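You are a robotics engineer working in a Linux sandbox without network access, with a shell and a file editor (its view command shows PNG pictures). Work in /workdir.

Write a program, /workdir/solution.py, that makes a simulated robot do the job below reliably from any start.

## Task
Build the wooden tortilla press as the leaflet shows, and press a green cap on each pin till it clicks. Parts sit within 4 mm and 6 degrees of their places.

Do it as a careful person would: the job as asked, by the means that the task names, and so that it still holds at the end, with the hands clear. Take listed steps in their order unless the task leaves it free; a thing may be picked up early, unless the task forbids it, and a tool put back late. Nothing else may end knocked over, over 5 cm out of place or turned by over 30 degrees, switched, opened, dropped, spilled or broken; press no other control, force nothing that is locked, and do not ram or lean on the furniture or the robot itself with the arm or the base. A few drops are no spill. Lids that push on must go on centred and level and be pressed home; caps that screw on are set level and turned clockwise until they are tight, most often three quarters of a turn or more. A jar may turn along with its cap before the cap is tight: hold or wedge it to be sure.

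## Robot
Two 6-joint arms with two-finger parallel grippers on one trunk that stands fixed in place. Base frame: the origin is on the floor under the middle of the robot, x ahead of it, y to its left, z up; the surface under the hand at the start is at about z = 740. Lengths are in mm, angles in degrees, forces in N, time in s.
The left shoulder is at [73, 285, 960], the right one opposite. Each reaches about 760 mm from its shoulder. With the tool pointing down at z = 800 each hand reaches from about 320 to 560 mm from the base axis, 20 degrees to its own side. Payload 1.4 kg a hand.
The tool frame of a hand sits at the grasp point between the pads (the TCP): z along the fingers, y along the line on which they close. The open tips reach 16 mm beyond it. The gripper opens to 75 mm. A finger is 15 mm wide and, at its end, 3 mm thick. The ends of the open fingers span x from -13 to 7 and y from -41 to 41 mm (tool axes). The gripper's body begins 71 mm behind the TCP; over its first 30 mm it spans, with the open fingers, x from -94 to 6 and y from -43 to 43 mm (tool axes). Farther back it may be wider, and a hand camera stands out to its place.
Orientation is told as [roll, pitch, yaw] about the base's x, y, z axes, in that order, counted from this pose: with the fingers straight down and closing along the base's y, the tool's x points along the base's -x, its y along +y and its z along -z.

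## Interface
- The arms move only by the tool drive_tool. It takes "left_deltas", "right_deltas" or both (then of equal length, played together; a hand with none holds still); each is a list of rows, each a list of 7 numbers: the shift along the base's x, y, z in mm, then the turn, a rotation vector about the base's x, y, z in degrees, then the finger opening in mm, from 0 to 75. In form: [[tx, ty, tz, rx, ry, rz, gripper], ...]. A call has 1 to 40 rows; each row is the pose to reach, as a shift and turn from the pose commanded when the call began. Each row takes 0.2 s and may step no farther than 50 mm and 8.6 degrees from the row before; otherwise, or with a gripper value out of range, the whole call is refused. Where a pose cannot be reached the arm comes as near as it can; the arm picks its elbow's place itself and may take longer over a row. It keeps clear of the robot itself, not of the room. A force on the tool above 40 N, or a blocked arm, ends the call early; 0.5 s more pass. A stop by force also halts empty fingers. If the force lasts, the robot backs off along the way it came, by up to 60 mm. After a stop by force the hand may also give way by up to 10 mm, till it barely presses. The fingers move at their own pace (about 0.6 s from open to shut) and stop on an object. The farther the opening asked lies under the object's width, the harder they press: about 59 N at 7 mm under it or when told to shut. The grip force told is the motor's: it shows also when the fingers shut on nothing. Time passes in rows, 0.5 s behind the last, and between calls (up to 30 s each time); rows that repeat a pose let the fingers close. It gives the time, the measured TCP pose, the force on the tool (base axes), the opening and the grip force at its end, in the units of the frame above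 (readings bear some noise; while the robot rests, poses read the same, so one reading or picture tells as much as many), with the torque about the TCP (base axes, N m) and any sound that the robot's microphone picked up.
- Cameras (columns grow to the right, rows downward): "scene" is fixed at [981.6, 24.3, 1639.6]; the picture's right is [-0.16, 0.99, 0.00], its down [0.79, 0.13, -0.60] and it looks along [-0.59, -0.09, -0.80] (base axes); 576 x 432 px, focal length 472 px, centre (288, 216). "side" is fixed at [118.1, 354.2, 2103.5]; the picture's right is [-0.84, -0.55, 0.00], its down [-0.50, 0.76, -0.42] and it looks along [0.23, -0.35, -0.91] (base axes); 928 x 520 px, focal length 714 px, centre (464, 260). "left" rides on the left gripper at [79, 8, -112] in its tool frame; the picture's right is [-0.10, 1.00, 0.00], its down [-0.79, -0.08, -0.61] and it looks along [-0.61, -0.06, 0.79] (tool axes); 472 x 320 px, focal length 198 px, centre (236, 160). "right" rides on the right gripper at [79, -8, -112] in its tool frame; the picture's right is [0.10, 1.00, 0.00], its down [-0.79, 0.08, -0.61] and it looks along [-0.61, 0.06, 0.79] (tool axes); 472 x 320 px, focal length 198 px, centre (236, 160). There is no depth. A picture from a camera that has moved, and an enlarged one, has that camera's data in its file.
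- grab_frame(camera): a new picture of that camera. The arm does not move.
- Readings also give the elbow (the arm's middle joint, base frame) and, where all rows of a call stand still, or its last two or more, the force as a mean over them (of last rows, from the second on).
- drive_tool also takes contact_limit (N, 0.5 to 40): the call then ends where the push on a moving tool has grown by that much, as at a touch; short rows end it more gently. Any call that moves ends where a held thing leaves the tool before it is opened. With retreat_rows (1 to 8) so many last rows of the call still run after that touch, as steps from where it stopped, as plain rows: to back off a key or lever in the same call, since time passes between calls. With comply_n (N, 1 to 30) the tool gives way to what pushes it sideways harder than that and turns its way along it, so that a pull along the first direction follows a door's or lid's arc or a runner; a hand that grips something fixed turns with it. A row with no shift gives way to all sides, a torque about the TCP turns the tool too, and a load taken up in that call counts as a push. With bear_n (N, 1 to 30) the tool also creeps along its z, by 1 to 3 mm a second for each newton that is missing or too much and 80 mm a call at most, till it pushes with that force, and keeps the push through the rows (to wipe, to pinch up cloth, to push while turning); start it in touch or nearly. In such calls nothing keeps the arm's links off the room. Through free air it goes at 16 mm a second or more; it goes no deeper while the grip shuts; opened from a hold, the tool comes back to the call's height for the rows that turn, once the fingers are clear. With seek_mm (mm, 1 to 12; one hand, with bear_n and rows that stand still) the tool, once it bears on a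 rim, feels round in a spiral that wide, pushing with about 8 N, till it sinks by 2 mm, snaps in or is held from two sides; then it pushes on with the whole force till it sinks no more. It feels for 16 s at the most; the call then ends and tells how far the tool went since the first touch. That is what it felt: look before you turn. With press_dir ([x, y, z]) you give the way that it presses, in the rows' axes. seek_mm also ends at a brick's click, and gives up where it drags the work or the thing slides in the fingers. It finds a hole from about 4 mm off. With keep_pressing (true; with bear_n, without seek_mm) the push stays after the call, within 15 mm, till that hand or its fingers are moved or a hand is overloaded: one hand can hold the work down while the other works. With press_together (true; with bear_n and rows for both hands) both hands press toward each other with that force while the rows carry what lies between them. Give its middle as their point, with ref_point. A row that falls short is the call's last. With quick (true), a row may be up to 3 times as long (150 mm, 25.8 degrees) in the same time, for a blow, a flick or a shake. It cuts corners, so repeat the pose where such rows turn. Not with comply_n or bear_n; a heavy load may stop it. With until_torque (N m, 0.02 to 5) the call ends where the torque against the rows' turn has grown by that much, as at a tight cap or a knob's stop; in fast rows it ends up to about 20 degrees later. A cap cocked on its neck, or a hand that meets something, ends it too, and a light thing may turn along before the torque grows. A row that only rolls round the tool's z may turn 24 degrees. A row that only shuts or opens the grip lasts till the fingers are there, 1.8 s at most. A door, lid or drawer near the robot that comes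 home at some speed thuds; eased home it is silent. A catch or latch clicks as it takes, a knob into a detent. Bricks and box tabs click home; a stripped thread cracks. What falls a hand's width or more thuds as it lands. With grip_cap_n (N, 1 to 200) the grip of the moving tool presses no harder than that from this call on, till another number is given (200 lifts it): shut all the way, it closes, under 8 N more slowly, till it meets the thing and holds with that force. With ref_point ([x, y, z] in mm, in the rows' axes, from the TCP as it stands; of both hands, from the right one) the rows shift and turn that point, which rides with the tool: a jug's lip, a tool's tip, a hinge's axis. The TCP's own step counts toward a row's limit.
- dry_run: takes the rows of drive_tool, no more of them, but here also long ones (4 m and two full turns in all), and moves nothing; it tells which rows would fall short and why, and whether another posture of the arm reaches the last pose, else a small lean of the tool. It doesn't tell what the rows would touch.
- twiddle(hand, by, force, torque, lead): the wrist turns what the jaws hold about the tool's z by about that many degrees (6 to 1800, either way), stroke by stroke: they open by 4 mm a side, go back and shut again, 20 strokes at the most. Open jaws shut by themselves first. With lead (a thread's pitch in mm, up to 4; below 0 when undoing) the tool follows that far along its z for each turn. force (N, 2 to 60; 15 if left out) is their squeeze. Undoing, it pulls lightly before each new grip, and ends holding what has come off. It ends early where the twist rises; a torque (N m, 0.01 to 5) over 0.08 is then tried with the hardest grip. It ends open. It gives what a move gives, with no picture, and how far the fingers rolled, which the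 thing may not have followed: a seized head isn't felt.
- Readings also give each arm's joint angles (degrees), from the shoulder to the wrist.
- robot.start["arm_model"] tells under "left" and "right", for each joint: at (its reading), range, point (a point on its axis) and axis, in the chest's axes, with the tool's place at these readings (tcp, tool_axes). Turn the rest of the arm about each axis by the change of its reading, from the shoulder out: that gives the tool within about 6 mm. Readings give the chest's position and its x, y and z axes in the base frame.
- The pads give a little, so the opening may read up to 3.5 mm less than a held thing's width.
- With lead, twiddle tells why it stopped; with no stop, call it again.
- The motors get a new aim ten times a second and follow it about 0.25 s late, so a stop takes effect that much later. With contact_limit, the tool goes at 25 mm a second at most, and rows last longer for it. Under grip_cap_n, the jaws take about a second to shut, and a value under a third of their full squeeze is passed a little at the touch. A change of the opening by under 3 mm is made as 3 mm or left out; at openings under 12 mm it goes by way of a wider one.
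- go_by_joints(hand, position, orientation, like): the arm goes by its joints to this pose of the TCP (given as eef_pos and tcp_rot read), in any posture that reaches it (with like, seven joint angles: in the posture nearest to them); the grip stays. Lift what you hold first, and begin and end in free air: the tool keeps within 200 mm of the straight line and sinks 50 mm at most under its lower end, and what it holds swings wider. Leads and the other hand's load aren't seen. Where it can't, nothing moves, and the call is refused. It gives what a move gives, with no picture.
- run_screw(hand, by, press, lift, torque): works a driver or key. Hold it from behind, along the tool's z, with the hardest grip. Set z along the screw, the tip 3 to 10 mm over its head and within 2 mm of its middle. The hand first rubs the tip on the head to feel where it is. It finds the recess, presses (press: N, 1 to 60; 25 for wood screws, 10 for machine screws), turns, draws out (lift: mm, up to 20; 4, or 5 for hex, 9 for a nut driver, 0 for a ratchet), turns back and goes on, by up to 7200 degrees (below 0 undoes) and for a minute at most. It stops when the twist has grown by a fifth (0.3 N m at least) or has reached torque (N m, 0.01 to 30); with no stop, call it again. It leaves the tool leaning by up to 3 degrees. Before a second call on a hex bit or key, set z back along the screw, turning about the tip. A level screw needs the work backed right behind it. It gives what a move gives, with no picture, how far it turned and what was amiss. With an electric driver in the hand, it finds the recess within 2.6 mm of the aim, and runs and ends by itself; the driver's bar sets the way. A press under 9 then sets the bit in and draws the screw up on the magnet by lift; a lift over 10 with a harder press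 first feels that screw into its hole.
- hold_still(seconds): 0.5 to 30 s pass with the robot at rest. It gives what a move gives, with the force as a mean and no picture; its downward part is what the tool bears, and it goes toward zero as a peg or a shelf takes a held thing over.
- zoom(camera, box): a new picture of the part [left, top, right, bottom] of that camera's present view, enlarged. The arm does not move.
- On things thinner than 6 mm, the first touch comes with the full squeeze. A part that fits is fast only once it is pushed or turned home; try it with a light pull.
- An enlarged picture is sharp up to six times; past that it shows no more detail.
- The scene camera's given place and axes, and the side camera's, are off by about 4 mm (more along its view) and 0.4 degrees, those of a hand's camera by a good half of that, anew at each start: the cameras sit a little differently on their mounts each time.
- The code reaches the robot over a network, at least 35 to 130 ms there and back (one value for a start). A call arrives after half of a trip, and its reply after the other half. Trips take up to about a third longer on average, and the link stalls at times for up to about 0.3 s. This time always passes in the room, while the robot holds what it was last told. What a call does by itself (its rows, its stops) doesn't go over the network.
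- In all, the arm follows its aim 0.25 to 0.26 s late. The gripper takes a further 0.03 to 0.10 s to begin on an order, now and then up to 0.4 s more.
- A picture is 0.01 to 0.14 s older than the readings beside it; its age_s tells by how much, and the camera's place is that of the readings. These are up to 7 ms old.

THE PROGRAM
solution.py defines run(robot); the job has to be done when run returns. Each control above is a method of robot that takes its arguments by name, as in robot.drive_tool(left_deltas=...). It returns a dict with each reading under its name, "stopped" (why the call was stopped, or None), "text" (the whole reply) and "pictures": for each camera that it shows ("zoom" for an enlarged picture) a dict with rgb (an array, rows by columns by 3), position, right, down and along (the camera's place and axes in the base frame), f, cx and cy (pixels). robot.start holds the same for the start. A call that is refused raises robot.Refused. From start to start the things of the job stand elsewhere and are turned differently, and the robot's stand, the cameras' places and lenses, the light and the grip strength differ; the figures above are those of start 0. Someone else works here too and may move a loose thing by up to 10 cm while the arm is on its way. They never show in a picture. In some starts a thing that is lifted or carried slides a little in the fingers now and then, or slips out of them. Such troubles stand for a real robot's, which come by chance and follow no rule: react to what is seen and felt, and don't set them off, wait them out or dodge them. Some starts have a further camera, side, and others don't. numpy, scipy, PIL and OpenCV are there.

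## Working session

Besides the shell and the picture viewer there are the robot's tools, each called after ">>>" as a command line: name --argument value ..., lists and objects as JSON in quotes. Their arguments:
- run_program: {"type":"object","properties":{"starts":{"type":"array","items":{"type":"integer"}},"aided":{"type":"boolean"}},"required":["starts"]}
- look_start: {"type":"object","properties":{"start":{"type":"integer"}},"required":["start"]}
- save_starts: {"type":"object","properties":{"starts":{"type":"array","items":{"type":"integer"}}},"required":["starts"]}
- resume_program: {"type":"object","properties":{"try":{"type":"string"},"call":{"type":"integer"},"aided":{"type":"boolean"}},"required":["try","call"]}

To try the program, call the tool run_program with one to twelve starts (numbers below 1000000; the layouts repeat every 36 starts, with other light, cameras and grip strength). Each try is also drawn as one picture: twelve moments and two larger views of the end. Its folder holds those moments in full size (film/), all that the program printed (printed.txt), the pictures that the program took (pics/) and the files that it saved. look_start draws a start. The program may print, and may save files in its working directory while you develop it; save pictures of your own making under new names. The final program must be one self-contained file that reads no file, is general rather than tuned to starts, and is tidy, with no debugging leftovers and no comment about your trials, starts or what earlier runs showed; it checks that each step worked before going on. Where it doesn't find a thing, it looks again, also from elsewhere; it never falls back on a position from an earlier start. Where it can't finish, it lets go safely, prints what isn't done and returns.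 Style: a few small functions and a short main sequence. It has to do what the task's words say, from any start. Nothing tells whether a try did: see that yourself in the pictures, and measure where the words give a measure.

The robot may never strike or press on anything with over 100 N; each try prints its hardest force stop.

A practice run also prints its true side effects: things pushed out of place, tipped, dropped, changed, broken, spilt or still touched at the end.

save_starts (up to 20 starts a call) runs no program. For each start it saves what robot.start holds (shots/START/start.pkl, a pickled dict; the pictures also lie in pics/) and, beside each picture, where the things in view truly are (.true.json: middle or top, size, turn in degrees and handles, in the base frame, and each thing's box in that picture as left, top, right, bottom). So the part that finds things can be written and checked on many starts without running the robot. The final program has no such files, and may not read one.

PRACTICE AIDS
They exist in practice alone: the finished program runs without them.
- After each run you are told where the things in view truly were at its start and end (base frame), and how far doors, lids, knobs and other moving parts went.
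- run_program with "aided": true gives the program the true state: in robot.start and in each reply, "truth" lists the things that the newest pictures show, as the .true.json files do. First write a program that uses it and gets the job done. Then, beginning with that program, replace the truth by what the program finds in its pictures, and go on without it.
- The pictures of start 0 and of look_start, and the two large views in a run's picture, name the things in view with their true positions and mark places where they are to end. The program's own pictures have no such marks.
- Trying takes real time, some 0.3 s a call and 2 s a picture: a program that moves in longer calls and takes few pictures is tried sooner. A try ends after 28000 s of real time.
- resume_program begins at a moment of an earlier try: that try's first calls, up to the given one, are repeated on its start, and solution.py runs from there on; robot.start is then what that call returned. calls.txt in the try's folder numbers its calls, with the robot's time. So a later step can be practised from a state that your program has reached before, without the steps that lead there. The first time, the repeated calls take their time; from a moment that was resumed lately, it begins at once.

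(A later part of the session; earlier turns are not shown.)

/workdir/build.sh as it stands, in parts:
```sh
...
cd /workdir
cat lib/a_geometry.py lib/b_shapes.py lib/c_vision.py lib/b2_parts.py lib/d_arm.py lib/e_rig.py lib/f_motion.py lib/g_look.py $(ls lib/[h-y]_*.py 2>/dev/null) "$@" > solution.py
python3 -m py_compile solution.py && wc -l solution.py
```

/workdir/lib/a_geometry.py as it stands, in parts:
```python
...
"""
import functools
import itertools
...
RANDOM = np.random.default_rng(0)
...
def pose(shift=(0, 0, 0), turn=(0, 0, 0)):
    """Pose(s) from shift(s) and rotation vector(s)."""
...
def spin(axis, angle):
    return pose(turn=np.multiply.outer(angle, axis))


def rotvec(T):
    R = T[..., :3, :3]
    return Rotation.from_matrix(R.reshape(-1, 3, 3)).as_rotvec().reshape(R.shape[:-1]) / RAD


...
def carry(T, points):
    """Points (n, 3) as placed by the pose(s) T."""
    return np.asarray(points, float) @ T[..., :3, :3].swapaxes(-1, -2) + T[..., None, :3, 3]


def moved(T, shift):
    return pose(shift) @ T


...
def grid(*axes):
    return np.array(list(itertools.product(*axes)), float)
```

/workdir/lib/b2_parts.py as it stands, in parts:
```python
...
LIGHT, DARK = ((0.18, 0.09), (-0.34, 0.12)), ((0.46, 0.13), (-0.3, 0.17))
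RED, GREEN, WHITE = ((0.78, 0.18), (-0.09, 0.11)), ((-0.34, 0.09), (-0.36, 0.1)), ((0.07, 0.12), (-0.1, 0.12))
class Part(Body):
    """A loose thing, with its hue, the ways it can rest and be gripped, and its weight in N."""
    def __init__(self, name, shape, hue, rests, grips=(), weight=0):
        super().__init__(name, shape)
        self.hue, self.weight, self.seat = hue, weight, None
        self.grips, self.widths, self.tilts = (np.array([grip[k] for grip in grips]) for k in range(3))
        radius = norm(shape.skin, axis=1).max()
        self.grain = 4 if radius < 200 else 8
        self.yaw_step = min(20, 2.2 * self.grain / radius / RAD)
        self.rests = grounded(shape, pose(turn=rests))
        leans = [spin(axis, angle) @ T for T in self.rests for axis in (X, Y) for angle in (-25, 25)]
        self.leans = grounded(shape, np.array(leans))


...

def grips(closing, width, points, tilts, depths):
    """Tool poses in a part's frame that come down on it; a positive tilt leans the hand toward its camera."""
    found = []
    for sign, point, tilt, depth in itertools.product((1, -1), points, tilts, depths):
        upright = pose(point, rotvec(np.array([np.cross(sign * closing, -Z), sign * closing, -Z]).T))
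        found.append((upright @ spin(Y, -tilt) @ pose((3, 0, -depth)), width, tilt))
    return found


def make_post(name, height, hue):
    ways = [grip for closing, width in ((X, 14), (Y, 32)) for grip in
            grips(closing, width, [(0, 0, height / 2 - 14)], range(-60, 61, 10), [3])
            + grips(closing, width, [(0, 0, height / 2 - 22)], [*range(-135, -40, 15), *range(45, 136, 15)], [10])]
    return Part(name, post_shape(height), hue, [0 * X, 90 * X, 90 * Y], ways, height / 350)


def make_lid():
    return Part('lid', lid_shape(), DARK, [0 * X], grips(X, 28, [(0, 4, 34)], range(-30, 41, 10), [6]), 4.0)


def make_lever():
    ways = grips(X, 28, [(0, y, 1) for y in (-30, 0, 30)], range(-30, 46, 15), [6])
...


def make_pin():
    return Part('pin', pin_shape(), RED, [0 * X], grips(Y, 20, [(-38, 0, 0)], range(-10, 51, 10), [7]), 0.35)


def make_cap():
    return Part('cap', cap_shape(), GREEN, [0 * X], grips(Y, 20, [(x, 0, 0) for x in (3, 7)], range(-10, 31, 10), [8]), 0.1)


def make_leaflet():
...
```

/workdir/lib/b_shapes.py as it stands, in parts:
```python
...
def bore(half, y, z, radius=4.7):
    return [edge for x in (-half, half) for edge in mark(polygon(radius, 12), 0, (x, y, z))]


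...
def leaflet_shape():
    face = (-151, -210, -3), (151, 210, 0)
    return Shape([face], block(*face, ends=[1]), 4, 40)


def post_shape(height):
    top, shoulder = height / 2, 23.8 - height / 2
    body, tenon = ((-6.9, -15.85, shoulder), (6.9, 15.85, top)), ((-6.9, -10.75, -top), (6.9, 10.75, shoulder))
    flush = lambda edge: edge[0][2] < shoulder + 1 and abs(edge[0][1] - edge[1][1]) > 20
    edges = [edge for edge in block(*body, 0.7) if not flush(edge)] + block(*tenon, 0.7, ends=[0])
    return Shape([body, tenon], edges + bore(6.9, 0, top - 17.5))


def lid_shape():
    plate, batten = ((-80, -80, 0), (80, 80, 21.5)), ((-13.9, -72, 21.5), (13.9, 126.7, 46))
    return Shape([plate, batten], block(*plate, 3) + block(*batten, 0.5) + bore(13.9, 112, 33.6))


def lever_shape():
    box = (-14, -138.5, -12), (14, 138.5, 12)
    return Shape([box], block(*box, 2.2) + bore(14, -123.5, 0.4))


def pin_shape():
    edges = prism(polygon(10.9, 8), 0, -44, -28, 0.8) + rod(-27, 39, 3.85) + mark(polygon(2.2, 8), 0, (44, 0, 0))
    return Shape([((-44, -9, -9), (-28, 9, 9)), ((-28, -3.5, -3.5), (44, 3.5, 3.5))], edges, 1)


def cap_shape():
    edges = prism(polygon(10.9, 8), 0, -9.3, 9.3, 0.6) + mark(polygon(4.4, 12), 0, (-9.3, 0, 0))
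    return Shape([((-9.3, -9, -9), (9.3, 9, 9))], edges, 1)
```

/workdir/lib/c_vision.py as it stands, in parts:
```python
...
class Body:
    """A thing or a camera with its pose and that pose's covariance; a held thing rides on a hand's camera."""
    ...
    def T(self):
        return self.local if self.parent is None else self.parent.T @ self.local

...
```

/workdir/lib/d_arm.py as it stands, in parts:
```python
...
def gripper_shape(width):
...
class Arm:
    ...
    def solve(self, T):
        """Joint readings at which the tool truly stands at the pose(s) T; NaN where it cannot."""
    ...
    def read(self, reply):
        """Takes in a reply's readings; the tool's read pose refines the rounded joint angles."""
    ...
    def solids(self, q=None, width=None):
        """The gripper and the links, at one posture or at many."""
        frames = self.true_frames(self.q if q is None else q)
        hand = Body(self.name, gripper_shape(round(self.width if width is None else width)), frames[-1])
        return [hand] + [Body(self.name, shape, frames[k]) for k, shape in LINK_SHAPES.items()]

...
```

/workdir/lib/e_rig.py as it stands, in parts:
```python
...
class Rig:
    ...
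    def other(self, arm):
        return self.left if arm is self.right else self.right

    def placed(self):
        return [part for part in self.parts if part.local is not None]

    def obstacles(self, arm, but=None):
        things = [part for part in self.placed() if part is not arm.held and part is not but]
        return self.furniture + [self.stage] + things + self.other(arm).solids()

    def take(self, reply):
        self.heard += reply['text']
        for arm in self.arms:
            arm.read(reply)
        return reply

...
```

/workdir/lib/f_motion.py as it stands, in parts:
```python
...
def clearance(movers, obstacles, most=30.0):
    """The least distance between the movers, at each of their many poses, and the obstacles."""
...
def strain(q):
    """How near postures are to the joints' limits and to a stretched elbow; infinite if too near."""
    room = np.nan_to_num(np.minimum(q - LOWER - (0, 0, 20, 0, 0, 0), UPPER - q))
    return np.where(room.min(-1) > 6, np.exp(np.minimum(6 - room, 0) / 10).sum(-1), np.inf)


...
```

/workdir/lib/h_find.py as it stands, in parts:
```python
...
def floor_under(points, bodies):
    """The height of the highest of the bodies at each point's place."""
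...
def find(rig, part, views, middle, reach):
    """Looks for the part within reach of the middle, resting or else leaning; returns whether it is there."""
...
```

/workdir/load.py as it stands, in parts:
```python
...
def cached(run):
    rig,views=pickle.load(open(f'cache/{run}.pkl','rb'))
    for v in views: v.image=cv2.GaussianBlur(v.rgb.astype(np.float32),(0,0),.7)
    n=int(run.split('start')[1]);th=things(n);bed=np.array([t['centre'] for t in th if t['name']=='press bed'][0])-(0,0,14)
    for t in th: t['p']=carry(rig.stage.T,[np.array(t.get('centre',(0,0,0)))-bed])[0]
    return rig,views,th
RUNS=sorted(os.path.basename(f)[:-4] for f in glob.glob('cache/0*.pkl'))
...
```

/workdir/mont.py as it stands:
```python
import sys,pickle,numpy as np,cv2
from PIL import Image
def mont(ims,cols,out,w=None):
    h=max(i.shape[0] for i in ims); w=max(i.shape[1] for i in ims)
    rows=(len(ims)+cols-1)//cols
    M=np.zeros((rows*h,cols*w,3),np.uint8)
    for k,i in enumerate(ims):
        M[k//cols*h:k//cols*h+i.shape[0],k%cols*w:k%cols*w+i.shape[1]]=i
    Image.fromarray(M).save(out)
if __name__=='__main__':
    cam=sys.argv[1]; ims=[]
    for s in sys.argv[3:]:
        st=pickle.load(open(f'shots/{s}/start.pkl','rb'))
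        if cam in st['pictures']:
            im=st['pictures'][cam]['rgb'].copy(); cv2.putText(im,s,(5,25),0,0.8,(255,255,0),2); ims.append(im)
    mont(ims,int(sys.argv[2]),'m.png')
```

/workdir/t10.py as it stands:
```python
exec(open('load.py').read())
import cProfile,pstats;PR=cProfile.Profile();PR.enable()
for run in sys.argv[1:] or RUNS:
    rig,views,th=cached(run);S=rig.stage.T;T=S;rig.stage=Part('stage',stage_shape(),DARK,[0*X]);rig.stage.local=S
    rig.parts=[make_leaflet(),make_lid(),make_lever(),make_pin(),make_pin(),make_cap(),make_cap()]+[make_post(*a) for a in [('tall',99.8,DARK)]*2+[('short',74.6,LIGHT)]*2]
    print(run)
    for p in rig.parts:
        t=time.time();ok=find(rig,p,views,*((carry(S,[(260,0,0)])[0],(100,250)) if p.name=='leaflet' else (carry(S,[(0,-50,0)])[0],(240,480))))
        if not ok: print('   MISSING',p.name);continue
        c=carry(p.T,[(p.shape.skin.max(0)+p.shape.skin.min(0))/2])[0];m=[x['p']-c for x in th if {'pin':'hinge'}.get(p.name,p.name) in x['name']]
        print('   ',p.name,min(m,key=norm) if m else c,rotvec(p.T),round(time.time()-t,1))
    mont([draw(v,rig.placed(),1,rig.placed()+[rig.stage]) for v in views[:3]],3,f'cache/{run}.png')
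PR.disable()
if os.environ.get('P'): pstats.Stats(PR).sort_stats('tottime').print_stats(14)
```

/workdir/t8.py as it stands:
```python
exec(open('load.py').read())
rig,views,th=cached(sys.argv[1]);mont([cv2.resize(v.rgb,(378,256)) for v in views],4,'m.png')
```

```bash
cd /workdir && python3 - <<'E'
s=open('lib/b2_parts.py').read()
old=s[s.index('def grips'):]
new='''def grips(closing, width, points, tilts, depths):
    """Tool poses in a part's frame that come down on it; a positive tilt leans the hand toward its camera."""
    found = []
    for sign, point, tilt, depth in itertools.product((1, -1), points, tilts, depths):
        upright = pose(point, rotvec(np.array([np.cross(sign * closing, -Z), sign * closing, -Z]).T))
        found.append((upright @ spin(Y, -tilt) @ pose((3, 0, -depth)), width, ((tilt - 10) / 50) ** 2 + depth / 20))
    return found


def make_post(name, height, hue):
    sideways = [*range(-135, -40, 15), *range(45, 136, 15)]
    ways = [grip for closing, width in ((X, 14), (Y, 32)) for grip in
            grips(closing, width, [(0, 0, height / 2 - 14)], range(-60, 61, 10), [3])
            + grips(closing, width, [(0, 0, height / 2 - 22)], sideways, [8, 17])]
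    return Part(name, post_shape(height), hue, [0 * X, 90 * X, -90 * X, 90 * Y, -90 * Y], ways, height / 350)


def make_lid():
    return Part('lid', lid_shape(), DARK, [0 * X], grips(X, 28, [(0, 4, 35)], range(-30, 51, 10), [8]), 4.0)


def make_lever():
    ways = grips(X, 28, [(0, y, 1) for y in (0, -30, 30)], range(-30, 46, 15), [8])
    ways += [(spin(Y, 45 * side) @ T, 36, cost + 9) for T, _, cost in ways for side in ()]
    return Part('lever', lever_shape(), DARK, [0 * X, 90 * Y], ways, 1.3)


def make_pin():
    return Part('pin', pin_shape(), RED, [0 * X], grips(Y, 20, [(-38, 0, 0)], range(-10, 51, 10), [9]), 0.35)


def make_cap():
    return Part('cap', cap_shape(), GREEN, [0 * X], grips(Y, 20, [(3, 0, 0), (7, 0, 0)], range(-10, 31, 10), [9]), 0.1)


def make_leaflet():
    return Part('leaflet', leaflet_shape(), WHITE, [-60 * Y])


'''
new=new.replace("    ways += [(spin(Y, 45 * side) @ T, 36, cost + 9) for T, _, cost in ways for side in ()]\n","")
s=s.replace(old,new).replace("self.grips, self.widths, self.tilts =","self.grips, self.widths, self.costs =")
open('lib/b2_parts.py','w').write(s)
E
cat > lib/j_plan.py <<'E'
# ---------------------------------------------------------------- planning

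BACK = pose(-45 * Z)  # where the tool stands before it takes hold and after it lets go
SLACK = 13  # by which the fingers open wider than what they take


def reach_costs(rig, part, poses, way_in):
    """For each pose of the part, each arm and each grip: how hard it is to hold it there, to come and to go."""
    tools = poses[:, None] @ part.grips
    return np.stack([sum(strain(arm.solve(T)) for T in (tools, tools @ BACK, moved(tools, way_in))) / 2
                     for arm in rig.arms], 1)


def crowding(rig, arm, part, T, grips, way_in):
    """A cost for each grip on the part at T that rises as the room for the arm runs out."""
    costs = []
    for grip in grips:
        tool = T @ part.grips[grip]
        things = [thing for thing in rig.things() if thing is not part]
        shut = arm.solids(arm.solve(moved(tool, np.outer((0, 0.2, 0.5, 1), way_in))), part.widths[grip])
        wide = arm.solids(arm.solve(np.array([tool, tool @ pose(-20 * Z), tool @ BACK])), part.widths[grip] + SLACK)
        room = min(clearance(shut, things).min(), clearance(wide, things).min())
        costs.append(np.inf if room < 0.5 else 1.5 / room)
    return np.array(costs)


def resting_places(rig, part, count=500):
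    """Poses in which the part can be put down on the board or the bed, clear of the rest."""
    places = carry(rig.stage.T, RANDOM.uniform((-195, -380, 0), (70, 380, 0), (8 * count, 3)))
    places[:, 2] = floor_under(places, [rig.stage])
    poses = pose(places, np.outer(RANDOM.uniform(0, 360, len(places)), Z)) @ RANDOM.choice(part.rests, len(places))
    feet = carry(poses, part.shape.middle + part.shape.half * grid(*[(-0.7, 0.7)] * 3))
    level = (np.abs(floor_under(feet.reshape(-1, 3), [rig.stage]).reshape(-1, 8) - places[:, 2:]) < 1).all(1)
    others = [other for other in rig.placed() if other is not part]
    free = clearance([Body(part.name, part.shape, moved(poses, 6 * Z))], [rig.stage]) > 5
    return poses[level & free & (clearance([Body(part.name, part.shape, poses)], others) > 12)][:count]


def plan(rig, part, seats, way_in):
    """The cheapest first move toward one of the seats: its cost, the arm, the grip, where to, and if that is a seat."""
    poses = np.concatenate([[part.T], seats, resting_places(rig, part)])
    ways_in = np.array([45 * Z] + [way_in] * len(seats) + [45 * Z] * (len(poses) - 1 - len(seats)))
    costs = reach_costs(rig, part, poses, ways_in[:, None])
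    ends, stops = slice(1, len(seats) + 1), slice(len(seats) + 1, None)
    costs[ends] += part.costs
    lowest = np.array([carry(part.grips, gripper_shape(40).skin) @ T[2, :3] for T in poses]).min(-1) if False else None
    checked = np.zeros(costs.shape, bool)
    for _ in range(400):
        onward = np.full(len(poses), np.inf)
        onward[ends] = 0
        for _ in range(3):
            carried = (costs + onward[:, None, None]).min(0)
            onward[stops] = 3 + (costs[stops] + carried).min((1, 2))
        carried = (costs + onward[:, None, None]).min(0)
        chain, at = [], 0
        if np.isinf((costs[0] + carried).min()):
            break
        while at == 0 or onward[at] > 0 and len(chain) < 8:
            hold = np.unravel_index((costs[at] + carried).argmin(), carried.shape)
            chain.append((at, *hold))
            at = (costs[:, hold[0], hold[1]] + onward).argmin()
            chain.append((at, *hold))
        fresh = [link for link in chain if not checked[link]]
        if not fresh:
            at, side, grip = chain[1]
            return (costs[0] + carried).min(), rig.arms[side], grip, poses[at], onward[at] == 0, chain
        for at, side, grip in fresh:
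            costs[at, side, grip] += crowding(rig, rig.arms[side], part, poses[at], [grip], ways_in[at])[0]
            checked[at, side, grip] = True
    return np.inf, None, None, None, False, []


E
python3 - <<'E'
s=open('lib/e_rig.py').read()
old=s[s.index('    def obstacles'):s.index('    def take')]
new='''    def things(self):
        return self.furniture + [self.stage] + self.placed()

    def obstacles(self, arm):
        return [thing for thing in self.things() if thing is not arm.held] + self.other(arm).solids()

'''
open('lib/e_rig.py','w').write(s.replace(old,new))
E
```

```text
(no output)
```

```bash
cd /workdir && python3 - <<'E'
s=open('lib/b2_parts.py').read()
old=s[s.index('def make_lever'):s.index('def make_leaflet')]
new='''def all_round(ways, axis, step):
    return [(S @ T, *rest) for S in spin(axis, np.arange(0, 360, step)) for T, *rest in ways]


def make_lever():
    ways = grips(X, 28, [(0, y, 1) for y in (0, -30, 30)], range(-30, 46, 15), [8])
    return Part('lever', lever_shape(), DARK, [0 * X, 90 * Y], all_round(ways, Y, 180), 1.3)


def make_pin():
    ways = grips(Y, 20, [(-38, 0, 0)], range(-10, 51, 10), [9])
    return Part('pin', pin_shape(), RED, [0 * X], all_round(ways, X, 45), 0.35)


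def make_cap():
    ways = grips(Y, 20, [(5, 0, 0)], range(-45, 46, 15), [9])
    return Part('cap', cap_shape(), GREEN, [0 * X, 90 * Y, -90 * Y], all_round(ways, X, 45), 0.1)


'''
s=s.replace(old,new);open('lib/b2_parts.py','w').write(s)
s=open('lib/b_shapes.py').read()
s=s.replace("bore(14, -123.5, 0.4)","bore(14, -123.5, 0)");open('lib/b_shapes.py','w').write(s)
E
cat > lib/j_plan.py <<'E'
# ---------------------------------------------------------------- planning

BACK = pose(-45 * Z)  # where the tool stands before it takes hold and after it lets go
LIFT = 45 * Z
SLACK = 13  # by which the fingers open wider than what they take


def reach_costs(rig, part, poses, ways_out):
    """For each pose of the part, each arm and each grip: how hard it is to hold it there, to come and to go."""
    tools = poses[:, None] @ part.grips
    corners = np.vstack([grid(*box.T) for box in gripper_shape(40).boxes])
    lowest = (tools[..., 2, :3] @ corners.T).min(-1) + tools[..., 2, 3]
    possible = lowest > carry(poses, part.shape.skin)[..., 2].min(1)[:, None] - 12 * (np.arange(len(poses)) == 0)[:, None]
    costs = np.full((len(poses), 2, len(part.grips)), np.inf)
    for side, arm in enumerate(rig.arms):
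        stages = tools, tools @ BACK, moved(tools, ways_out[:, None])
        costs[:, side][possible] = sum(strain(arm.solve(T[possible])) for T in stages) / 2
    return costs


def crowding(rig, arm, part, T, grip, way_out):
    """A cost that rises as the room for the arm runs out when it holds the part at T."""
    tool, things = T @ part.grips[grip], [thing for thing in rig.things() if thing is not part]
    shut = arm.solids(arm.solve(moved(tool, np.outer((0, 0.2, 0.5, 1), way_out))), part.widths[grip])
    wide = arm.solids(arm.solve(np.array([tool, tool @ pose(-20 * Z), tool @ BACK])), part.widths[grip] + SLACK)
    room = min(clearance(shut, things).min(), clearance(wide, things).min())
    return 1.5 / room if room > 0.4 else np.inf


def resting_places(rig, part, count=400):
    """Poses in which the part can be put down on the board or the bed, clear of the rest."""
    places = carry(rig.stage.T, RANDOM.uniform((-190, -370, 0), (70, 370, 0), (8 * count, 3)))
    places[:, 2] = floor_under(places, [rig.stage])
    poses = pose(places, np.outer(RANDOM.uniform(0, 360, len(places)), Z)) @ RANDOM.choice(part.rests, len(places))
    feet = carry(poses, part.shape.middle + part.shape.half * grid(*[(-0.7, 0.7)] * 3))
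    poses = poses[(np.abs(floor_under(feet.reshape(-1, 3), [rig.stage]).reshape(-1, 8) - places[:, 2:]) < 1).all(1)]
    poses = poses[clearance([Body('', part.shape, moved(poses, 6 * Z))], [rig.stage]) > 5]
    return poses[clearance([Body('', part.shape, poses)], [p for p in rig.placed() if p is not part]) > 12][:count]


def cheapest_chain(costs, seats):
    """The cheapest list of (pose, arm, grip) from the first pose to a seat, by way of the other poses."""
    onward = np.where(seats, 0, np.inf)
    for _ in range(3):
        carried = (costs + onward[:, None, None]).min(0)
        onward = np.where(seats, 0, 3 + (costs + carried).min((1, 2)))
        onward[0] = np.inf
    carried, chain, at = (costs + onward[:, None, None]).min(0), [], 0
    while not seats[at] and np.isfinite((costs[at] + carried).min()) and len(chain) < 8:
        side, grip = np.unravel_index((costs[at] + carried).argmin(), carried.shape)
        chain += [(at, side, grip), (at := (costs[:, side, grip] + onward).argmin(), side, grip)]
    return chain if seats[at] else []


@dataclasses.dataclass
class Move:
    """A part is taken with a grip and brought to a pose, which is its seat or a place to change hands."""
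    part: Part
    arm: Arm
    grip: int
    target: np.ndarray
    final: bool
    cost: float


def plan(rig, part, seats, way_out):
    """The first move of the cheapest way to bring the part to one of the seats."""
    poses = np.concatenate([[part.T], seats, resting_places(rig, part)])
    is_seat = np.isin(np.arange(len(poses)) - 1, range(len(seats)))
    ways_out = np.where(is_seat[:, None], way_out, LIFT)
    costs = reach_costs(rig, part, poses, ways_out) + is_seat[:, None, None] * part.costs + 0.6
    checked = set()
    while len(checked) < 1500 and (chain := cheapest_chain(costs, is_seat)):
        if checked.issuperset(chain):
            at, side, grip = chain[1]
            cost = sum(costs[link] + 1.5 for link in chain)
            note('plan', part.name, cost, [(int(a), int(s), int(g)) for a, s, g in chain], len(checked))
            return Move(part, rig.arms[side], grip, poses[at], is_seat[at], cost)
        for at, side, grip in set(chain) - checked:
            costs[at, side, grip] += crowding(rig, rig.arms[side], part, poses[at], grip, ways_out[at]) - 0.6
        checked.update(chain)
    return None


E
sed -i 's/^import functools/import dataclasses\nimport functools/' lib/a_geometry.py
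cat > mkworld.py <<'E'
exec(open('load.py').read())
def note(*a): pass
for run in sys.argv[1:]:
    rig,views,th=cached(run);S=rig.stage.T
    rig.parts=[make_leaflet(),make_lid(),make_lever(),make_pin(),make_pin(),make_cap(),make_cap()]+[make_post(*a) for a in [('tall',99.8,DARK)]*2+[('short',74.6,LIGHT)]*2]
    out=[]
    for p in rig.parts:
        ok=find(rig,p,views,*((carry(S,[(260,0,0)])[0],(100,250)) if p.name=='leaflet' else (carry(S,[(0,-50,0)])[0],(240,480))))
        if not ok: out.append('MISSING '+p.name);continue
        c=carry(p.T,[p.shape.middle])[0];m=[x['p']-c for x in th if {'pin':'hinge'}.get(p.name,p.name) in x['name']]
        if p.name!='leaflet': out.append(round(float(min(map(norm,m))),1))
    print(run,out);pickle.dump((S,[p.local for p in rig.parts]),open(f'cache/w{run}.pkl','wb'))
E
(python3 mkworld.py 015_start{38,75,40,77} & python3 mkworld.py 015_start{42,43,45,47}; wait)
cat > t11.py <<'E'
exec(open('load.py').read())
N=[];note=lambda *a:N.append(a)
for run in sys.argv[1:] or RUNS:
    rig,views,th=cached(run);S,L=pickle.load(open(f'cache/w{run}.pkl','rb'))
    rig.parts=P=[make_leaflet(),make_lid(),make_lever(),make_pin(),make_pin(),make_cap(),make_cap()]+[make_post(*a) for a in [('tall',99.8,DARK)]*2+[('short',74.6,LIGHT)]*2]
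    for p,l in zip(P,L): p.local=l
    R=spin(X,np.array([0,15,30]));print(run,S[:2,3].round())
    jobs=[(P[7],[pose((21.8,-112,54.1))],35*Z),(P[8],[pose((-21.8,-112,54.1))],35*Z),(P[9],[pose((21.8,112,41.5))],35*Z),(P[10],[pose((-21.8,112,41.5))],35*Z),(P[1],[pose((0,0,28))],45*Z),
      (P[3],pose((-6,112,61.3))@R,-75*X),(P[2],[pose((0,11.5,86))],45*Z),(P[4],pose((-6,-112,86.3))@R,-75*X),(P[5],pose((42,112,61.3))@R,20*X),(P[6],pose((42,-112,86.3))@R,20*X)]
    for p,seats,w in jobs:
        t=time.time();m=plan(rig,p,S@np.array(seats),w)
        print('   ',p.name,*((round(m.cost,1),*N[-1][3:]) if m else ('NONE',)),round(time.time()-t,1));p.local=S@seats[0]
E
python3 t11.py 015_start{75,45,77}
```

```text
015_start42 [1.1, 0.4, 0.5, 0.2, 1.2, 0.7, 0.6, 0.4, 1.1, 0.7]
015_start43 [0.8, 0.6, 0.3, 0.3, 0.7, 0.7, 1.3, 1.0, 1.3, 1.6]
015_start45 [0.9, 0.8, 0.2, 0.2, 0.3, 0.2, 1.0, 0.9, 0.7, 0.8]
015_start47 [0.6, 0.5, 0.5, 0.2, 0.3, 0.2, 0.9, 1.4, 1.0, 0.8]
015_start38 [1.3, 0.5, 0.5, 0.3, 0.5, 0.4, 1.4, 0.7, 1.3, 1.3]
015_start75 [0.7, 0.6, 0.7, 0.2, 0.3, 0.4, 0.8, 0.7, 0.7, 1.0]
015_start40 [0.5, 0.5, 0.4, 0.6, 1.0, 0.9, 0.7, 0.4, 1.6, 0.9]
015_start77 [1.3, 0.8, 0.4, 0.6, 0.8, 0.6, 0.5, 2.0, 1.0, 'MISSING short']
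015_start75 [535. -93.]
    tall 3.4 [(0, 1, 90), (1, 1, 90)] 2 0.2
    tall 6.8 [(0, 1, 8), (359, 1, 8), (359, 1, 90), (1, 1, 90)] 14 0.2
    short 6.9 [(0, 1, 104), (269, 1, 104), (269, 0, 91), (1, 0, 91)] 4 0.1
    short 3.6 [(0, 1, 91), (1, 1, 91)] 2 0.1
    lid 4.6 [(0, 0, 8), (1, 0, 8)] 2 0.0
    pin NONE 0.0
    lever NONE 0.1
    pin NONE 0.1
    cap NONE 0.1
    cap NONE 0.1
015_start45 [442. 206.]
    tall 7.8 [(0, 1, 153), (112, 1, 153), (112, 0, 90), (1, 0, 90)] 6 0.2
    tall 3.7 [(0, 1, 22), (1, 1, 22)] 2 0.1
    short 3.6 [(0, 0, 6), (1, 0, 6)] 2 0.1
    short 3.5 [(0, 0, 90), (1, 0, 90)] 2 0.1
    lid 3.7 [(0, 0, 4), (1, 0, 4)] 2 0.0
    pin NONE 0.0
    lever 4.5 [(0, 0, 8), (1, 0, 8)] 2 0.1
    pin NONE 0.1
    cap 5.0 [(0, 0, 3), (1, 0, 3)] 2 0.1
    cap NONE 0.1
015_start77 [541.   2.]
    tall NONE 0.1
    tall 3.7 [(0, 1, 90), (1, 1, 90)] 2 0.1
    short 5.0 [(0, 1, 93), (1, 1, 93)] 2 0.1Traceback (most recent call last):
  File "/workdir/t11.py", line 11, in <module>
    t=time.time();m=plan(rig,p,S@np.array(seats),w)
                    ~~~~^^^^^^^^^^^^^^^^^^^^^^^^^^^
  File "lib/j_plan.py", line 68, in plan
    poses = np.concatenate([[part.T], seats, resting_places(rig, part)])
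ValueError: all the input arrays must have same number of dimensions, but the array at index 0 has 1 dimension(s) and the array at index 1 has 3 dimension(s)
```

```bash
cd /workdir && python3 - <<'E'
s=open('lib/j_plan.py').read()
s=s.replace("def reach_costs(rig, part, poses, ways_out):","def reach_costs(rig, part, poses, ways_out):")
old=s[s.index("    lowest = (tools"):s.index("    costs = np.full")]
new='''    lowest = (tools[..., 2, :3] @ corners.T).min(-1) + tools[..., 2, 3]
    floors = floor_under(poses[:, :3, 3], [rig.stage] + rig.furniture)
    possible = lowest > np.r_[floors[0] - 20, floors[1:]][:, None]
'''
open('lib/j_plan.py','w').write(s.replace(old,new))
s=open('t11.py').read()
s=s.replace("        t=time.time();m=plan","        if p.local is None: p.local=S@seats[0];continue\n        t=time.time();m=plan");open('t11.py','w').write(s)
E
python3 t11.py | awk '{printf "%s;", $0} /start/{print ""}' | sed 's/  */ /g; s/, /,/g' | sed 's/;015/\n015/g'; python3 t10.py 015_start77 | tail -5; python3 t8.py 015_start77
```

```text
015_start38 [492. -48.];
 tall 4.1 [(0,1,5),(1,1,5)] 2 0.3; tall 3.4 [(0,1,90),(1,1,90)] 2 0.2; short 6.6 [(0,1,103),(284,1,103),(284,0,90),(1,0,90)] 4 0.2; short 6.8 [(0,1,10),(157,1,10),(157,0,8),(1,0,8)] 4 0.2; lid 7.9 [(0,0,14),(42,0,14),(42,0,6),(1,0,6)] 9 0.1; pin NONE 0.3; lever 5.6 [(0,1,27),(1,1,27)] 28 0.2; pin NONE 0.1; cap NONE 0.3; cap NONE 0.3
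015_start40 [496. 153.];
 tall 6.8 [(0,1,103),(214,1,103),(214,0,91),(1,0,91)] 4 0.2; tall 4.2 [(0,1,24),(1,1,24)] 2 0.1; short 3.8 [(0,0,6),(1,0,6)] 2 0.1; short 6.8 [(0,1,103),(114,1,103),(114,0,90),(1,0,90)] 4 0.1; lid 4.4 [(0,0,11),(1,0,11)] 2 0.0; pin NONE 0.3; lever NONE 0.1; pin NONE 0.3; cap NONE 0.1; cap NONE 0.3
015_start42 [438. -44.];
 tall 4.3 [(0,1,5),(1,1,5)] 2 0.1; tall 3.5 [(0,1,90),(1,1,90)] 2 0.2; short 3.6 [(0,1,91),(1,1,91)] 2 0.1; short 3.7 [(0,1,22),(1,1,22)] 2 0.1; lid 3.8 [(0,0,6),(1,0,6)] 2 0.0; pin NONE 0.3; lever 9.3 [(0,0,26),(98,0,26),(98,1,27),(1,1,27)] 47 0.3; pin NONE 0.3; cap NONE 0.7; cap 5.4 [(0,1,3),(3,1,3)] 20 0.2
015_start43 [543. 57.];
 tall 6.6 [(0,1,9),(368,1,9),(368,1,91),(1,1,91)] 4 0.2; tall 6.9 [(0,1,105),(384,1,105),(384,1,22),(1,1,22)] 4 0.2; short NONE 0.1; short 4.0 [(0,0,93),(1,0,93)] 2 0.1; lid 8.1 [(0,0,13),(6,0,13),(6,0,6),(1,0,6)] 4 0.0; pin NONE 0.2; lever 6.2 [(0,0,31),(1,0,31)] 18 0.1; pin NONE 0.1; cap NONE 0.1; cap NONE 0.1
015_start45 [442. 206.];
 tall 7.8 [(0,1,153),(170,1,153),(170,0,90),(1,0,90)] 12 0.2; tall 3.7 [(0,1,22),(1,1,22)] 2 0.2; short 3.6 [(0,0,6),(1,0,6)] 2 0.1; short 3.5 [(0,0,90),(1,0,90)] 2 0.1; lid 3.7 [(0,0,4),(1,0,4)] 2 0.0; pin NONE 0.1; lever 4.5 [(0,0,8),(1,0,8)] 2 0.1; pin NONE 0.3; cap 5.0 [(0,0,3),(1,0,3)] 10 0.1; cap NONE 0.4
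015_start47 [546. -92.];
 tall 4.0 [(0,1,93),(1,1,93)] 2 0.2; tall 4.7 [(0,1,5),(1,1,5)] 2 0.2; short NONE 0.2; short 3.7 [(0,0,92),(1,0,92)] 2 0.2; lid 4.6 [(0,0,8),(1,0,8)] 2 0.0; pin NONE 0.2; lever 11.2 [(0,0,26),(28,0,26),(28,1,7),(1,1,7)] 37 0.3; pin NONE 0.3; cap NONE 0.1; cap NONE 0.2
015_start75 [535. -93.];
 tall 3.4 [(0,1,90),(1,1,90)] 2 0.2; tall 6.8 [(0,1,8),(88,1,8),(88,1,90),(1,1,90)] 14 0.2; short 6.8 [(0,1,103),(72,1,103),(72,0,91),(1,0,91)] 4 0.2; short 3.6 [(0,1,91),(1,1,91)] 2 0.1; lid 4.6 [(0,0,8),(1,0,8)] 2 0.0; pin NONE 0.2; lever NONE 0.0; pin NONE 0.2; cap NONE 0.1; cap NONE 0.1
015_start77 [541. 2.];
 tall NONE 0.1; tall 3.7 [(0,1,90),(1,1,90)] 2 0.1; short 5.0 [(0,1,93),(1,1,93)] 2 0.1; lid NONE 0.0; pin NONE 0.2; lever NONE 0.1; pin NONE 0.0; cap NONE 0.1; cap NONE 0.1;short [0.   0.77 0.42 0.28 0.47 0.   0.46 0.52 0.77 0.64 0.64 0.77]
    short [-0.11  0.01 -0.97] [-0.47  0.11 70.15] 4.7
short [0.   0.47 0.   0.46 0.   0.   0.   0.   0.47 0.48 0.48 0.44]
short [0.41 0.   0.   0.   0.   0.   0.   0.43 0.   0.   0.   0.  ]
   MISSING short
```

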